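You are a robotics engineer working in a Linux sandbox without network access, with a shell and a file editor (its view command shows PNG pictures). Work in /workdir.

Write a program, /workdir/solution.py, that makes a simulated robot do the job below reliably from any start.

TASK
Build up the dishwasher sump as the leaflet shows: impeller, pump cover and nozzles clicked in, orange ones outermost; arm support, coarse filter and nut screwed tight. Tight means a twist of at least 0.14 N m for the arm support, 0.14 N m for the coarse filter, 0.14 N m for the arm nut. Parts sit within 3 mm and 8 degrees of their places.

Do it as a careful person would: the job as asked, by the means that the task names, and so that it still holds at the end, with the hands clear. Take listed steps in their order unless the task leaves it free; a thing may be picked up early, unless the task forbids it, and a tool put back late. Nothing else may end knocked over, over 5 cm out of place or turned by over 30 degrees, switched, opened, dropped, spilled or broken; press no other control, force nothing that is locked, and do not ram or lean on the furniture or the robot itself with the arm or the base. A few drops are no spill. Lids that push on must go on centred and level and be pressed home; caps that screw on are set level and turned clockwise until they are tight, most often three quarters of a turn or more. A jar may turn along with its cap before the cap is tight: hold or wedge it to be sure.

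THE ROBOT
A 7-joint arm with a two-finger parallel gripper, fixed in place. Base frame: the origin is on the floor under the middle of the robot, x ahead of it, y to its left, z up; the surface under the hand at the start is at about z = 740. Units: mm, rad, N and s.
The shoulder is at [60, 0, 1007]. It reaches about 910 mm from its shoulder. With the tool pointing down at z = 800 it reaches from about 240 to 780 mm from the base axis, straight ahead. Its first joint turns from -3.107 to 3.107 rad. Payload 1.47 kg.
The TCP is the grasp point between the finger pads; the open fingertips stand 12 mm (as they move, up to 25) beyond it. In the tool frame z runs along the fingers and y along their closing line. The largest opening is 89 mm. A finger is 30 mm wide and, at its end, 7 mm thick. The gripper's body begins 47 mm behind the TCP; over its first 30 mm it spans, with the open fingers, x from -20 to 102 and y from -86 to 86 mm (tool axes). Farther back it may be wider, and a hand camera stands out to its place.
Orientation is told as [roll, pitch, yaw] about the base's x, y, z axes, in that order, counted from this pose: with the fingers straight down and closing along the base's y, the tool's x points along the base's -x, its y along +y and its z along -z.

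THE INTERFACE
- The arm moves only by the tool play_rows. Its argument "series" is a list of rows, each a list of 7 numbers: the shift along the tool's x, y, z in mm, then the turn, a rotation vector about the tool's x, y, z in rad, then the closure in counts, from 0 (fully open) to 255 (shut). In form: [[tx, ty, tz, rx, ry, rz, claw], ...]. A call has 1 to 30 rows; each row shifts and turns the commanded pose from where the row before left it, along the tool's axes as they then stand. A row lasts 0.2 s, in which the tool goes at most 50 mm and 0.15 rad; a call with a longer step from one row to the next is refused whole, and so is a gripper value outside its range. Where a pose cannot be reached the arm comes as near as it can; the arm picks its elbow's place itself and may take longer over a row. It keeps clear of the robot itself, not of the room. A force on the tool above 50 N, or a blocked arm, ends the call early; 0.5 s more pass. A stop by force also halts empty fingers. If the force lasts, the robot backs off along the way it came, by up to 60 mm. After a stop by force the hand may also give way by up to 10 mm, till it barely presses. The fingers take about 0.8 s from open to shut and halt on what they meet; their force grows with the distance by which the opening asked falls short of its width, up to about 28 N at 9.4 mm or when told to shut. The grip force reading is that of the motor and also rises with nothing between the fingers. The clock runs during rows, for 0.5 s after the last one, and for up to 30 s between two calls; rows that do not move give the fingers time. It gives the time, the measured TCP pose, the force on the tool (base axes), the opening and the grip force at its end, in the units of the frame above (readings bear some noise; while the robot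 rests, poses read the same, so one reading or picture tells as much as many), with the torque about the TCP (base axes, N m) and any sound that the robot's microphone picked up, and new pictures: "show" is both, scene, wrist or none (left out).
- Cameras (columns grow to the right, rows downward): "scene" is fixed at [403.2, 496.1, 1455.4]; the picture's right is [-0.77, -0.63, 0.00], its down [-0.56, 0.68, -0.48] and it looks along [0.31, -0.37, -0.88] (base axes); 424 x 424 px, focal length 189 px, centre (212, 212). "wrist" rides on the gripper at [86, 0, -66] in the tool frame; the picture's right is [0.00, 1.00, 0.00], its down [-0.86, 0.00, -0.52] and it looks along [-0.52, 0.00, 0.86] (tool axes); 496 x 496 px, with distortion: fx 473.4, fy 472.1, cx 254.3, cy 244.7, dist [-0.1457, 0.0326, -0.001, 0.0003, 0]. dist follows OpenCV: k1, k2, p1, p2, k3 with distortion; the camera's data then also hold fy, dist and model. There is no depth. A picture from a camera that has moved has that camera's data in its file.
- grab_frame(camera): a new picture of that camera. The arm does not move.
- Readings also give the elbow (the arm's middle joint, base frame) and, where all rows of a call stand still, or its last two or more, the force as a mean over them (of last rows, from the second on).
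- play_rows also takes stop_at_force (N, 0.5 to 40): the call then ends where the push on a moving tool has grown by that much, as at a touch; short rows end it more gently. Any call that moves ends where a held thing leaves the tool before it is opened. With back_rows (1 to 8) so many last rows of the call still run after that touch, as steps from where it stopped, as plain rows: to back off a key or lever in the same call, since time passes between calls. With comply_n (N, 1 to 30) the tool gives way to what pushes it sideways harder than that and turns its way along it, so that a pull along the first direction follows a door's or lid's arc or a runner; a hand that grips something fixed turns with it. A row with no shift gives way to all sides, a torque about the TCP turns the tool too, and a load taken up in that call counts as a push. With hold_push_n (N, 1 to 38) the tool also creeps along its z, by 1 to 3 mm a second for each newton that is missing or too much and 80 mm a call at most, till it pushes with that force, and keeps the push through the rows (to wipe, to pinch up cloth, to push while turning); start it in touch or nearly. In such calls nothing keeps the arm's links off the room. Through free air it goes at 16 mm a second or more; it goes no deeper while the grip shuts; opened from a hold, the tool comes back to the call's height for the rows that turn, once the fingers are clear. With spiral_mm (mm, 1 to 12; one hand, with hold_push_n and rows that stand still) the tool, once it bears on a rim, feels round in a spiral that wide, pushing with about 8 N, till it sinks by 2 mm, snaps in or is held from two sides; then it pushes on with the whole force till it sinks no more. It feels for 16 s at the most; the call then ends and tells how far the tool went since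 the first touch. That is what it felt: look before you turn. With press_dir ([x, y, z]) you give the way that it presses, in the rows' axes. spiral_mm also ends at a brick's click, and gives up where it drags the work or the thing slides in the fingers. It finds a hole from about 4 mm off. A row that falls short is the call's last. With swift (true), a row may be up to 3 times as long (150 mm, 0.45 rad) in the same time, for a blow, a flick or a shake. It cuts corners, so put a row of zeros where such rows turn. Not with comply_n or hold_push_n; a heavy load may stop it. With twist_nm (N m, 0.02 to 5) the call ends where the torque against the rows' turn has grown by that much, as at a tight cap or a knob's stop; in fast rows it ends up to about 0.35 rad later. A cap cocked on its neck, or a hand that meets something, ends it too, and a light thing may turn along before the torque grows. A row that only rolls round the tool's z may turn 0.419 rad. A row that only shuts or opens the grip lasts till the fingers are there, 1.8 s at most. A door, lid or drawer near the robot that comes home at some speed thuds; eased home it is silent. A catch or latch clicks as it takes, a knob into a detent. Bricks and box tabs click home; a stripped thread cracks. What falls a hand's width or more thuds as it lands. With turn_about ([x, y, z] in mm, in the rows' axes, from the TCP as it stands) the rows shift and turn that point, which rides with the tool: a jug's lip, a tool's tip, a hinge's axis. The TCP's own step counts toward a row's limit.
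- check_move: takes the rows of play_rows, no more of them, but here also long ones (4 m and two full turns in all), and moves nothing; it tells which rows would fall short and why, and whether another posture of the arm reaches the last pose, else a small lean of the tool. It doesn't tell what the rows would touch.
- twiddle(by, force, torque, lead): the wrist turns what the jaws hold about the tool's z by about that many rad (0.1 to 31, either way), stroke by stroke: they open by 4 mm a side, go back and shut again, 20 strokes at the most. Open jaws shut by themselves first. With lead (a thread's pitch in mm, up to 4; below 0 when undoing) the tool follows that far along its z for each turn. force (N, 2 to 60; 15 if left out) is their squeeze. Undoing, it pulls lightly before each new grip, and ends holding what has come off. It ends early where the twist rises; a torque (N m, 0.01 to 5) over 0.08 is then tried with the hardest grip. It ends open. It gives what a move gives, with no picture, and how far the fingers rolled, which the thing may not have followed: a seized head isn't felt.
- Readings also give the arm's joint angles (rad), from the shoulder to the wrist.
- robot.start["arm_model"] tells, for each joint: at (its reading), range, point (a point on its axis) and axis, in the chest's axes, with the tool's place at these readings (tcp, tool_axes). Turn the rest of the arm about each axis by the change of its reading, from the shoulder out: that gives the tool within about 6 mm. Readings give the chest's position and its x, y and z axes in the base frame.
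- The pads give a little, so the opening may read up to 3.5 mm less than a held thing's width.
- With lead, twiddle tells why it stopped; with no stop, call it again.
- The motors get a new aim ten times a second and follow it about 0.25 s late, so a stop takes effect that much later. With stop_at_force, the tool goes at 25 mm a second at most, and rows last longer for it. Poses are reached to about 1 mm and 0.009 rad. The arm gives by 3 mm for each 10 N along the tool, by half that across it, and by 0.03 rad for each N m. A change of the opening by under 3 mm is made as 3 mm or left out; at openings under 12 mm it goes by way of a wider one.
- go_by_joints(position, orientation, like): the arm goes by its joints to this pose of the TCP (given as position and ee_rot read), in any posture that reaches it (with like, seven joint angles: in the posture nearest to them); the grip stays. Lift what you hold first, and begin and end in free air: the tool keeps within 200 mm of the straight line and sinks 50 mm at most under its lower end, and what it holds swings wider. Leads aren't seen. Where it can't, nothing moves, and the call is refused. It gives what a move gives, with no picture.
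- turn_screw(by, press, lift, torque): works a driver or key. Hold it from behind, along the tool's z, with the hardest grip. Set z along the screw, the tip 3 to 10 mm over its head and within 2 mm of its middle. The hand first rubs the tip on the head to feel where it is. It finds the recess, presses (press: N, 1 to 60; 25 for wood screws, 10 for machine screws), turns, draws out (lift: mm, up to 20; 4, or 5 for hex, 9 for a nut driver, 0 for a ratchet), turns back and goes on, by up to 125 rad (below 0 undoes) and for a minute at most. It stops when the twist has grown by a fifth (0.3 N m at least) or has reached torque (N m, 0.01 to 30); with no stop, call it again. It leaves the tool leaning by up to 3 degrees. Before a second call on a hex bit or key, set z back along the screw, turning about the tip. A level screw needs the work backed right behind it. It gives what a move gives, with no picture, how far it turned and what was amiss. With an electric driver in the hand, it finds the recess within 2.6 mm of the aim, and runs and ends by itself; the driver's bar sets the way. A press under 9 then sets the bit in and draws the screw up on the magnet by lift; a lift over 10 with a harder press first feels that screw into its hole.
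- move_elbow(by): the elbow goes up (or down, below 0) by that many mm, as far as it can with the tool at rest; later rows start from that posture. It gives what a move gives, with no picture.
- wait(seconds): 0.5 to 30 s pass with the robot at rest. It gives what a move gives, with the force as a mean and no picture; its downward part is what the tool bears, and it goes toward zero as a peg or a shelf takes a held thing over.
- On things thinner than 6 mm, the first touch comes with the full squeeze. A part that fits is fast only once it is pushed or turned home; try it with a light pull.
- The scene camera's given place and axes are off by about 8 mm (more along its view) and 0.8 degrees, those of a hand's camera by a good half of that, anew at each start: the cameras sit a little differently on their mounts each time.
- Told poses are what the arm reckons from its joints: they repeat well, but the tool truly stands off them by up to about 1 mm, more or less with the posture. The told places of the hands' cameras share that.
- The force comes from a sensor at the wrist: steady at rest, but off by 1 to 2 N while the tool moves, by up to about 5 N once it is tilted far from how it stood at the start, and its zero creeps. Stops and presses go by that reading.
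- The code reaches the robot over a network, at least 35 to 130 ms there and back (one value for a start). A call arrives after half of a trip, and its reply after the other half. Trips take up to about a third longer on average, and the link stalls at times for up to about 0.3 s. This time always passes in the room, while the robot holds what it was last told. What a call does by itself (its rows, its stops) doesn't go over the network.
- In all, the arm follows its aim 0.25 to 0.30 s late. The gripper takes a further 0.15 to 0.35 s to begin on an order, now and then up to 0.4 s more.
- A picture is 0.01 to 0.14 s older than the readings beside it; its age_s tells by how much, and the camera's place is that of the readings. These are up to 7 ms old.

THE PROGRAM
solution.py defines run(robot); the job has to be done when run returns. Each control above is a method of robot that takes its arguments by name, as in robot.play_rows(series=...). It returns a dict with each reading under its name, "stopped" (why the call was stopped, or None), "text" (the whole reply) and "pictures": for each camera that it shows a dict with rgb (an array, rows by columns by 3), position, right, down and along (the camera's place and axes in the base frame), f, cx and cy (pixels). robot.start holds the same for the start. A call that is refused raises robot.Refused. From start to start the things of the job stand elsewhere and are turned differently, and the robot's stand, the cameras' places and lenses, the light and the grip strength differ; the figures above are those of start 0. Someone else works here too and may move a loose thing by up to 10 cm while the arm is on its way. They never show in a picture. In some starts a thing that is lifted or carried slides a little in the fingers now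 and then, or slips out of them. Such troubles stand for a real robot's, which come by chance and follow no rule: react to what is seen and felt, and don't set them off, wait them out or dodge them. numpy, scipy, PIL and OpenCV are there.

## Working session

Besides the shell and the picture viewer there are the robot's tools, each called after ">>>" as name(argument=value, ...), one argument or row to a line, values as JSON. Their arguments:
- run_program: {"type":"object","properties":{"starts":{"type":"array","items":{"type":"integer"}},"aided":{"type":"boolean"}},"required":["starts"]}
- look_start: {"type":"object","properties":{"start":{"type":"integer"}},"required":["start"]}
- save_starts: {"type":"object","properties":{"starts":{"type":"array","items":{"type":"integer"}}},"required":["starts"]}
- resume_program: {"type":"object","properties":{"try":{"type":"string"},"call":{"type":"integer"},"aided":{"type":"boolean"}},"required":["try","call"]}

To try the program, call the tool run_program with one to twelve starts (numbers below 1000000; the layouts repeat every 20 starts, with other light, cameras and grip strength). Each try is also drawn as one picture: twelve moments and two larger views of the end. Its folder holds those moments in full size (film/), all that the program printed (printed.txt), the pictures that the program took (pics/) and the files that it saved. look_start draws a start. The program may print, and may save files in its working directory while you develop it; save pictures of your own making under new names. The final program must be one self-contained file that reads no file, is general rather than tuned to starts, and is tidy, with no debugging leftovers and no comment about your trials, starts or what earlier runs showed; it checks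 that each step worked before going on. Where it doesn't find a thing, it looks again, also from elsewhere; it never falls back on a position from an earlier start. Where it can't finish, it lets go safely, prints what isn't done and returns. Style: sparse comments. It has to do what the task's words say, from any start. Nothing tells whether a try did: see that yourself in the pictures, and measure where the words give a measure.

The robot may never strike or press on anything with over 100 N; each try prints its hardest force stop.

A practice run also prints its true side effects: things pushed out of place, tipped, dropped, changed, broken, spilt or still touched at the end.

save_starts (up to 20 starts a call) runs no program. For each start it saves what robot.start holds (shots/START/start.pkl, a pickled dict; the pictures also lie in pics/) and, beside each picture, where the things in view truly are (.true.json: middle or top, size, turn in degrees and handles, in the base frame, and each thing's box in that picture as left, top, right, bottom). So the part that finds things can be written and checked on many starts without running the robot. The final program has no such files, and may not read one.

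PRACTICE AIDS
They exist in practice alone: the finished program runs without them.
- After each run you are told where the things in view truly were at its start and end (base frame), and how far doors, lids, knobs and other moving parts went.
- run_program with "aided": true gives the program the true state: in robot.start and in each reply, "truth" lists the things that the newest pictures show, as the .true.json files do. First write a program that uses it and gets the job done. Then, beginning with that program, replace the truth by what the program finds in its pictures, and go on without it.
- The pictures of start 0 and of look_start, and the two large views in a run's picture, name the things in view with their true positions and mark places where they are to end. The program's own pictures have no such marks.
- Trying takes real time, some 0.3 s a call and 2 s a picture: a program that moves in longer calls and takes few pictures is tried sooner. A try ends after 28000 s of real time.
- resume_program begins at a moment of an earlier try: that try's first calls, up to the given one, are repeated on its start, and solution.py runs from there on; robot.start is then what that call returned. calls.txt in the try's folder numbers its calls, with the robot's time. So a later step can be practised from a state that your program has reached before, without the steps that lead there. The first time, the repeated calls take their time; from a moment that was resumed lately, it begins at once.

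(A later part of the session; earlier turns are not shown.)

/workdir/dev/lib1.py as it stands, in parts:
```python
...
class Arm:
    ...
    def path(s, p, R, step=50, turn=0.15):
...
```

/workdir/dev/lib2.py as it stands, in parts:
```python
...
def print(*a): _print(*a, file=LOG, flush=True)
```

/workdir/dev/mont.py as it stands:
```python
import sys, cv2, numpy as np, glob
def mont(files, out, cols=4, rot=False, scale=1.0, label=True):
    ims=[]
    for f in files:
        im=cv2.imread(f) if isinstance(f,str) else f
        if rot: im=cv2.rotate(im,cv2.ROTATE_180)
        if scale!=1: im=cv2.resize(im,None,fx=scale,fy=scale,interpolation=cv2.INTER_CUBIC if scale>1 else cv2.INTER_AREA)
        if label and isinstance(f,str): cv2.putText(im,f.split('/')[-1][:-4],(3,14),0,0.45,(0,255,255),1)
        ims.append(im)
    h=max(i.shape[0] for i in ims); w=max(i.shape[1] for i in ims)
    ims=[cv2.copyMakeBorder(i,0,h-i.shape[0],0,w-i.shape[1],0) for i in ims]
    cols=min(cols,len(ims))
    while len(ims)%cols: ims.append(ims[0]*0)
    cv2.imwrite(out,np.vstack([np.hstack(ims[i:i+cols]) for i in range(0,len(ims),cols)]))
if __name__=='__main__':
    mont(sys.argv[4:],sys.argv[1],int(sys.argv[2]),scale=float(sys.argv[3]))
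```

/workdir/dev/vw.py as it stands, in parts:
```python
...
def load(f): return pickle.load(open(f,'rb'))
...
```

```bash
cd /workdir; cat dev/m_parts.py dev/t2.py; ls runs/005_start1 runs/005_start1/pics | head -60; python3 - <<'E'
import json
for t in json.load(open('/workdir/runs/005_start1/truth.json')): print(t)
E
```

```text
from vis import *
import sys
np.set_printoptions(suppress=True, linewidth=200)
_, m = pickle.load(open('/workdir/tmp/sump1.pkl', 'rb'))
def inpoly(r, z, poly):
    ins = np.zeros(r.shape, bool)
    for (a, b), (c, d) in zip(poly, poly[1:] + poly[:1]):
        if b != d: ins ^= ((b > z) != (d > z)) & (r < a + (z - b) * (c - a) / (d - b))
    return ins
def lathe(prof, edges, drums=(), extra=None):
    def model(G, eye):
        poly = eval(prof, {}, dict(G)); E = {}
        for i in edges: E['c%d' % i] = circle(0, 0, poly[i][1], poly[i][0], 40)
        for i in drums: E['d%d' % i] = drum(eye, poly[i][0], poly[i][1], poly[i + 1][1])
        if extra: E.update(extra(G))
        def solid(P):
            r = np.hypot(P[..., 0], P[..., 1]); z = P[..., 2]
            return inpoly(r + .2, z, poly) & inpoly(np.abs(r - .2), z, poly) & inpoly(r, z + .2, poly) & inpoly(r, z - .2, poly)
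        return E, solid
    return model
A = '/workdir/runs/006_start1/%s_?.pkl'; B = '/workdir/runs/007_start1/%s_?.pkl'
P = dict(
 valve=(A, (368,-286), lathe('[(0,0),(R,0),(R,h),(r,h),(r,H-c),(r-c,H),(0,H)]', (1,2,4,5), (1,3)), dict(R=9.5,h=7,r=6,H=24,c=1.2)),
 disc=(A, (379,-210), lathe('[(ri,0),(R,0),(R,h),(r,h),(r,H-c),(r-c,H),(ri,H)]', (1,2,3,4,5,6), (3,), lambda G: dict(h1=circle(G['a']*np.cos(G['b1']/50),G['a']*np.sin(G['b1']/50),G['h'],G['hr'],20),h2=circle(G['a']*np.cos(G['b2']/50),G['a']*np.sin(G['b2']/50),G['h'],G['hr'],20))), dict(R=32.5,h=4,r=9,H=16,c=1,ri=4.5,a=21,hr=7,b1=0,b2=100)),
 imp=(A, (424,-302), lathe('[(ri,0),(R,0),(R,h),(r,h),(r,H-c),(r-c,H),(ri,H)]', (1,2,4,5,6), (3,)), dict(R=19.5,h=2,r=7,H=18,c=1,ri=2.9)),
 cover=(B, (273,-213), lathe('[(0,0),(R,0),(R,H-c),(R-c,H),(0,H)]', (1,2,3), (1,)), dict(R=23.5,H=25,c=1.3)),
 nozzle=(B, (361,180), lathe('[(0,0),(r,0),(r,h),(R,h),(R,h2),(r2,H),(ri,H),(0,H)]', (1,3,4,5,6), (1,3)), dict(r=5,h=6,R=8.3,h2=16,r2=6,H=19,ri=2)),
 ring=(B, (365,439), lathe('[(ri,0),(R,0),(R,H),(ri+c,H),(ri,H-c)]', (0,1,2,3,4), (1,)), dict(ri=10.4,R=18,H=10,c=.8)),
 washer=(B, (293,442), lathe('[(ri,0),(R,0),(R,H),(ri+c,H),(ri,H-c)]', (0,1,2,3,4), (1,)), dict(ri=10.5,R=16,H=8,c=.8)),
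 nut=(B, (400,585), lathe('[(0,0),(R,0),(R,h),(r,h),(r2,H),(0,H)]', (1,3,4), (1,)), dict(R=15.3,h=14,r=14.7,r2=13.3,H=17)),
 fine=(B, (648,-330), lathe('[(ri,0),(r,0),(r,h),(R,h),(R,H),(ri,H)]', (1,3,4,5), (1,)), dict(ri=35,r=38,R=40,h=79,H=86)),
)
for name in sys.argv[1:]:
    pat, xy, model, G = P[name]; free = list(G)
    V = loadviews([pat % name], 'tcp')
    G.update(x=xy[0], y=xy[1], z=740, yaw=97 if name == 'disc' else 0)
    if name == 'disc':
        v = V[0]
        for k, uv in (('b1', (254-90+233/1.6, 158+147/1.6)), ('b2', (254-90+77/1.6, 158+177/1.6))):
            q = (v.hit([uv], 744, m)[0] - [379, -210, 0]) @ rz(np.radians(97)); G[k] = np.arctan2(q[1], q[0]) * 50; print(k, np.degrees(G[k] / 50), np.hypot(q[0], q[1]))
    print('==', name, len(V))
    G, _, _ = measure(V, model, G, ['x', 'y'], m, False, (5, 4, 3, 2), verbose=False)
    G, _, dv = measure(V, model, G, ['x', 'y'] + free, m, False, (3, 2.5, 2, 2, 1.5, 1.5, 1, 1), perview=30, show=('/workdir/tmp/f_%s.png' % name, 330, 3, (0, 2, len(V) - 1)))
import sys; sys.argv=sys.argv[:1]
from m_parts import *
def run(name, pats, model, G, pose, fixed=(), sch=(12,10,8,6,4,3), sz=420):
    V = loadviews(pats, 'tcp'); free=[k for k in G if k not in fixed]; G={**G, **pose}
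    pf=[k for k in pose if k not in fixed]
    print('==',name)
    G,_,_ = measure(V, model, G, pf, m, False, sch, verbose=False)
    G,_,_ = measure(V, model, G, pf+free, m, False, (5,4,3,3,2.5,2,2,1.5,1.5,1,1), perview=30, show=('/workdir/tmp/f_%s.png'%name, sz, 4, (0,1,3,len(V)-1)))
    return G
def axis(yaw,tilt): return rz(np.radians(yaw))@rv([0,np.radians(tilt),0])@[0,0,1]
# support
v=loadviews([B%'support'],'tcp')[0]
tip=v.hit([(84+85/1.15,78+200/1.15)],745,m)[0]; base=v.hit([(84+327/1.15,78+155/1.15)],779,m)[0]; d=tip-base; yaw=np.degrees(np.arctan2(d[1],d[0])); print(tip,base,yaw)
run('support',[B%'support'],lathe('[(0,hi),(ri,hi),(ri,0),(R,0),(R,h-c),(R-c,h),(r,h),(r,h2),(r2,h2),(r2,h3-c2),(r2-c2,h3),(r3,h3),(r3,H),(0,H)]',(1,2,3,4,5,7,9,10,12),(3,6,8,11)),
    dict(hi=16,ri=38,R=42,h=20,c=1,r=14.5,h2=63,r2=10,h3=102,c2=1.5,r3=4,H=113),dict(x=base[0],y=base[1],z=779,yaw=yaw,tilt=111))
v=loadviews([B%'coarse'],'tcp')[0]
top=v.hit([(84+(930-782)/1.15,78+(508-391)/1.15)],781,m)[0]; base=v.hit([(84+(1058-782)/1.15,78+(668-391)/1.15)],764,m)[0]; d=top-base; yaw=np.degrees(np.arctan2(d[1],d[0])); print(top,base,yaw)
def bar(G):
    E=rect(G['bl'],G['bw'],G['H'],1.0,12); return dict(bar=E[:40])
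def cmodel(G,eye):
    E,s=lathe('[(ri,0),(r,0),(r,h),(R,h),(R,h2),(0,h2),(0,h),(ri,h)]',(0,1,2,3,4),(1,),bar)(G,eye)
    return E,lambda P: s(P)|((np.abs(P[...,0])<G['bl']/2-.3)&(np.abs(P[...,1])<G['bw']/2-.3)&(P[...,2]>G['h2'])&(P[...,2]<G['H']-.3))
G=dict(ri=20,r=23,h=82,R=41,h2=86,H=101,bl=50,bw=10)
V=loadviews([B%'coarse'],'tcp')
pose=dict(x=base[0],y=base[1],z=763,yaw=yaw,tilt=78)
G1,_,_=measure(V,lathe('[(ri,0),(r,0),(r,h),(R,h),(R,h2),(0,h2),(0,h),(ri,h)]',(0,1,2,3,4),(1,)),{**G,**pose},list(pose),m,False,(12,10,8,6,4,3))
for r in (-130+180-yaw,):
    pass
import itertools
for roll in (-30,0,30):
    run('coarse%d'%roll,[B%'coarse'],cmodel,G,{**{k:G1[k] for k in pose},'roll':roll},sch=(8,6,5,4,3))
# spray arm
def arm(G,eye):
    g=type('G',(),G); E={}
    E['side']=np.vstack([line((sx*30,sy*(g.w0+(g.w1-g.w0)*(30-24)/(150-24)),g.h),(sx*145,sy*(g.w0+(g.w1-g.w0)*(145-24)/(150-24)),g.h),20) for sx in (-1,1) for sy in (-1,1)])
    E['end']=np.vstack([line((s*g.L,-6,g.h),(s*g.L,6,g.h),5) for s in (-1,1)])
    for k in ('a1','a2','a3'): E[k]=np.vstack([circle(s*G[k],0,g.h,g.hr,16) for s in (-1,1)])
    E['hub']=circle(0,0,g.H,g.R); E['bore']=circle(0,0,g.H,g.ri)
    E['hb']=np.vstack([circle(s*G[k],0,g.hb,g.hr,16) for s in (-1,1) for k in ('a1','a2','a3')])
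    def solid(P):
        r=np.hypot(P[...,0],P[...,1]); hole=np.min([np.hypot(np.abs(P[...,0])-G[k],P[...,1]) for k in ('a1','a2','a3')],0)<g.hr+.2
        return ((r<g.R-.3)&(r>g.ri+.3)&(P[...,2]<g.H-.3))|((P[...,2]<g.h-.3)&~hole&(r>g.ri+.3))
    return E,solid
run('arm',[B%'arm','/workdir/runs/006_start1/ring_?.pkl','/workdir/runs/006_start1/nut_[05].pkl'],arm,dict(w0=24,w1=12,h=17,L=156,a1=56,a2=98,a3=140,hr=5.2,H=20,R=20,ri=10.5,hb=8),dict(x=295,y=-2,z=740,yaw=-90),('z',),sch=(5,4,3))
def screen(G,eye):
    g=type('G',(),G)
    E=dict(out=rect(g.L,g.W,g.h,g.rc),hole=circle(g.hx,0,g.h,g.hr),co=circle(g.cx,0,g.cz,g.co),ci=circle(g.cx,0,g.cz,g.ci),ci2=circle(g.cx,0,g.cz2,g.ci2),cb=circle(g.cx,0,0,g.ci2),bar=rect(g.bw,g.bl,g.H,1,12,g.bx)[:40])
    def solid(P):
        r=np.hypot(P[...,0]-g.cx,P[...,1]); z=P[...,2]
        return ((r<g.co-.3)&(r>g.ci+.3)&(z<g.cz-.3))|((r<g.co-.3)&(r>g.ci2+.3)&(z<g.cz2-.3))|((np.abs(P[...,0]-g.bx)<g.bw/2-.3)&(np.abs(P[...,1])<g.bl/2-.3)&(z<g.H-.3))
    return E,solid
run('screen',[B%'screen',B%'handle'],screen,dict(L=270,W=170,h=2,rc=25,hx=65,hr=16.5,cx=-70,cz=12,co=45,ci=42,ci2=40.7,cz2=10.5,bw=9,bl=50,H=17,bx=0),dict(x=522,y=352,z=740,yaw=-98),('z',),sch=(5,4,3))
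runs/005_start1:
calls.txt
film
film.png
pics
printed.txt
solution.py
truth.json
v001.pkl
v002.pkl
v003.pkl
v004.pkl
v005.pkl
v006.pkl
v007.pkl
v008.pkl
v009.pkl
v010.pkl
v011.pkl
v012.pkl

runs/005_start1/pics:
000_scene.json
000_scene.png
000_wrist.json
000_wrist.png
004_wrist.json
004_wrist.png
006_wrist.json
006_wrist.png
008_wrist.json
008_wrist.png
011_wrist.json
011_wrist.png
013_wrist.json
013_wrist.png
015_wrist.json
015_wrist.png
018_wrist.json
018_wrist.png
020_wrist.json
020_wrist.png
023_wrist.json
023_wrist.png
025_wrist.json
025_wrist.png
027_wrist.json
027_wrist.png
030_wrist.json
030_wrist.png
{'name': 'dishwasher sump', 'centre': [517.0, 29.0, 776.0], 'size': [280.0, 180.0, 73.0], 'yaw': -93.0, 'tilt': 0, 'foot_top_z': [740.0, 813.0]}
{'name': 'check valve', 'centre': [368.0, -286.0, 752.0], 'size': [19.0, 19.0, 24.0], 'yaw': -66.0, 'tilt': 0, 'foot_top_z': [740.0, 764.0]}
{'name': 'diverter disc', 'centre': [379.0, -210.0, 748.0], 'size': [65.0, 65.0, 16.0], 'yaw': 97.0, 'tilt': 0, 'foot_top_z': [740.0, 756.0]}
{'name': 'filter screen', 'centre': [522.0, 352.0, 748.0], 'size': [270.0, 170.0, 17.0], 'yaw': -98.0, 'tilt': 0, 'foot_top_z': [740.0, 757.0]}
{'name': 'fine filter', 'centre': [648.0, -330.0, 783.0], 'size': [80.0, 80.0, 86.0], 'yaw': -164.0, 'tilt': 0, 'foot_top_z': [740.0, 826.0]}
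{'name': 'spray arm', 'centre': [295.0, -2.0, 750.0], 'size': [312.0, 48.0, 20.0], 'yaw': -90.0, 'tilt': 0, 'foot_top_z': [740.0, 760.0]}
{'name': 'pump impeller', 'centre': [424.0, -302.0, 749.0], 'size': [39.0, 39.0, 18.0], 'yaw': 1.0, 'tilt': 0, 'foot_top_z': [740.0, 758.0]}
{'name': 'pump cover', 'centre': [273.0, -213.0, 752.0], 'size': [47.0, 47.0, 25.0], 'yaw': -23.0, 'tilt': 0, 'foot_top_z': [740.0, 765.0]}
{'name': 'arm support', 'centre': [520.0, -229.0, 765.0], 'size': [84.0, 84.0, 113.0], 'yaw': 73.0, 'tilt': 111, 'foot_top_z': [706.0, 824.0]}
{'name': 'coarse filter', 'centre': [429.0, -405.0, 774.0], 'size': [82.0, 82.0, 101.0], 'yaw': -130.0, 'tilt': 78, 'foot_top_z': [713.0, 835.0]}
{'name': 'bearing ring', 'centre': [365.0, 439.0, 745.0], 'size': [36.0, 36.0, 10.0], 'yaw': -88.0, 'tilt': 0, 'foot_top_z': [740.0, 750.0]}
{'name': 'blue nozzle', 'centre': [272.0, 246.0, 749.0], 'size': [17.0, 17.0, 19.0], 'yaw': 43.0, 'tilt': 0, 'foot_top_z': [740.0, 759.0]}
{'name': 'blue nozzle', 'centre': [361.0, 180.0, 749.0], 'size': [17.0, 17.0, 19.0], 'yaw': 179.0, 'tilt': 0, 'foot_top_z': [740.0, 759.0]}
{'name': 'nozzle holder', 'centre': [348.0, 315.0, 745.0], 'size': [130.0, 85.0, 10.0], 'yaw': -90.0, 'tilt': 0, 'foot_top_z': [740.0, 750.0]}
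{'name': 'thrust washer', 'centre': [293.0, 442.0, 744.0], 'size': [32.0, 32.0, 8.0], 'yaw': -19.0, 'tilt': 0, 'foot_top_z': [740.0, 748.0]}
{'name': 'orange nozzle', 'centre': [287.0, 585.0, 749.0], 'size': [17.0, 17.0, 19.0], 'yaw': -73.0, 'tilt': 0, 'foot_top_z': [740.0, 759.0]}
{'name': 'blue nozzle', 'centre': [295.0, 508.0, 749.0], 'size': [17.0, 17.0, 19.0], 'yaw': -60.0, 'tilt': 0, 'foot_top_z': [740.0, 759.0]}
{'name': 'blue nozzle', 'centre': [401.0, 533.0, 749.0], 'size': [17.0, 17.0, 19.0], 'yaw': -76.0, 'tilt': 0, 'foot_top_z': [740.0, 759.0]}
{'name': 'orange nozzle', 'centre': [353.0, 553.0, 749.0], 'size': [17.0, 17.0, 19.0], 'yaw': -80.0, 'tilt': 0, 'foot_top_z': [740.0, 759.0]}
{'name': 'arm nut', 'centre': [400.0, 585.0, 748.0], 'size': [32.0, 32.0, 17.0], 'yaw': 167.0, 'tilt': 0, 'foot_top_z': [740.0, 757.0]}
{'name': 'sump leaflet', 'centre': [761.0, 310.0, 873.0], 'size': [420.0, 193.0, 265.0], 'yaw': -95.0, 'tilt': 0, 'foot_top_z': [740.0, 1005.0]}
```

>>> look_start(
  start=1,
)

```text
t: 0.0
position: [369.7, 279.2, 1107.8]
ee_rot: [0.0, 0.0, 0.0]
force: [0.0, 0.0, 0.0]
ft_torque: [0.0, 0.0, 0.0]
width: 88.7
grasp_force: 0.0
joint angles: [0.693, -0.201, 0.035, 1.85, 0.007, 1.491, -2.414]
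elbow: [53.0, -3.1, 1305.2]
chest position: [-0.0, 0.0, 1007.0]
chest axes: [[1.0, 0.0, 0.0], [0.0, 1.0, 0.0], [0.0, 0.0, 1.0]]
pictures: runs/009_start1/pics/000_scene.png, runs/009_start1/pics/000_wrist.png
```

View /workdir/runs/009_start1/pics/000_scene.png

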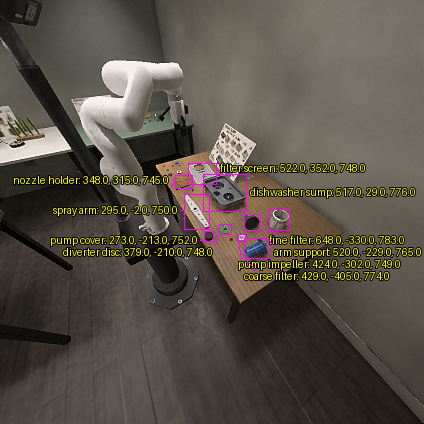

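```bash
cd /workdir; python3 - <<'E'
import pickle,cv2,sys,glob
sys.path.insert(0,'dev')
from mont import mont
ims=[pickle.load(open(f,'rb'))['pic']['rgb'][...,::-1].copy() for f in sorted(glob.glob('runs/005_start1/v*.pkl'))]
mont(ims,'tmp/a.png',4,scale=0.85)
E
```

```text
(no output)
```

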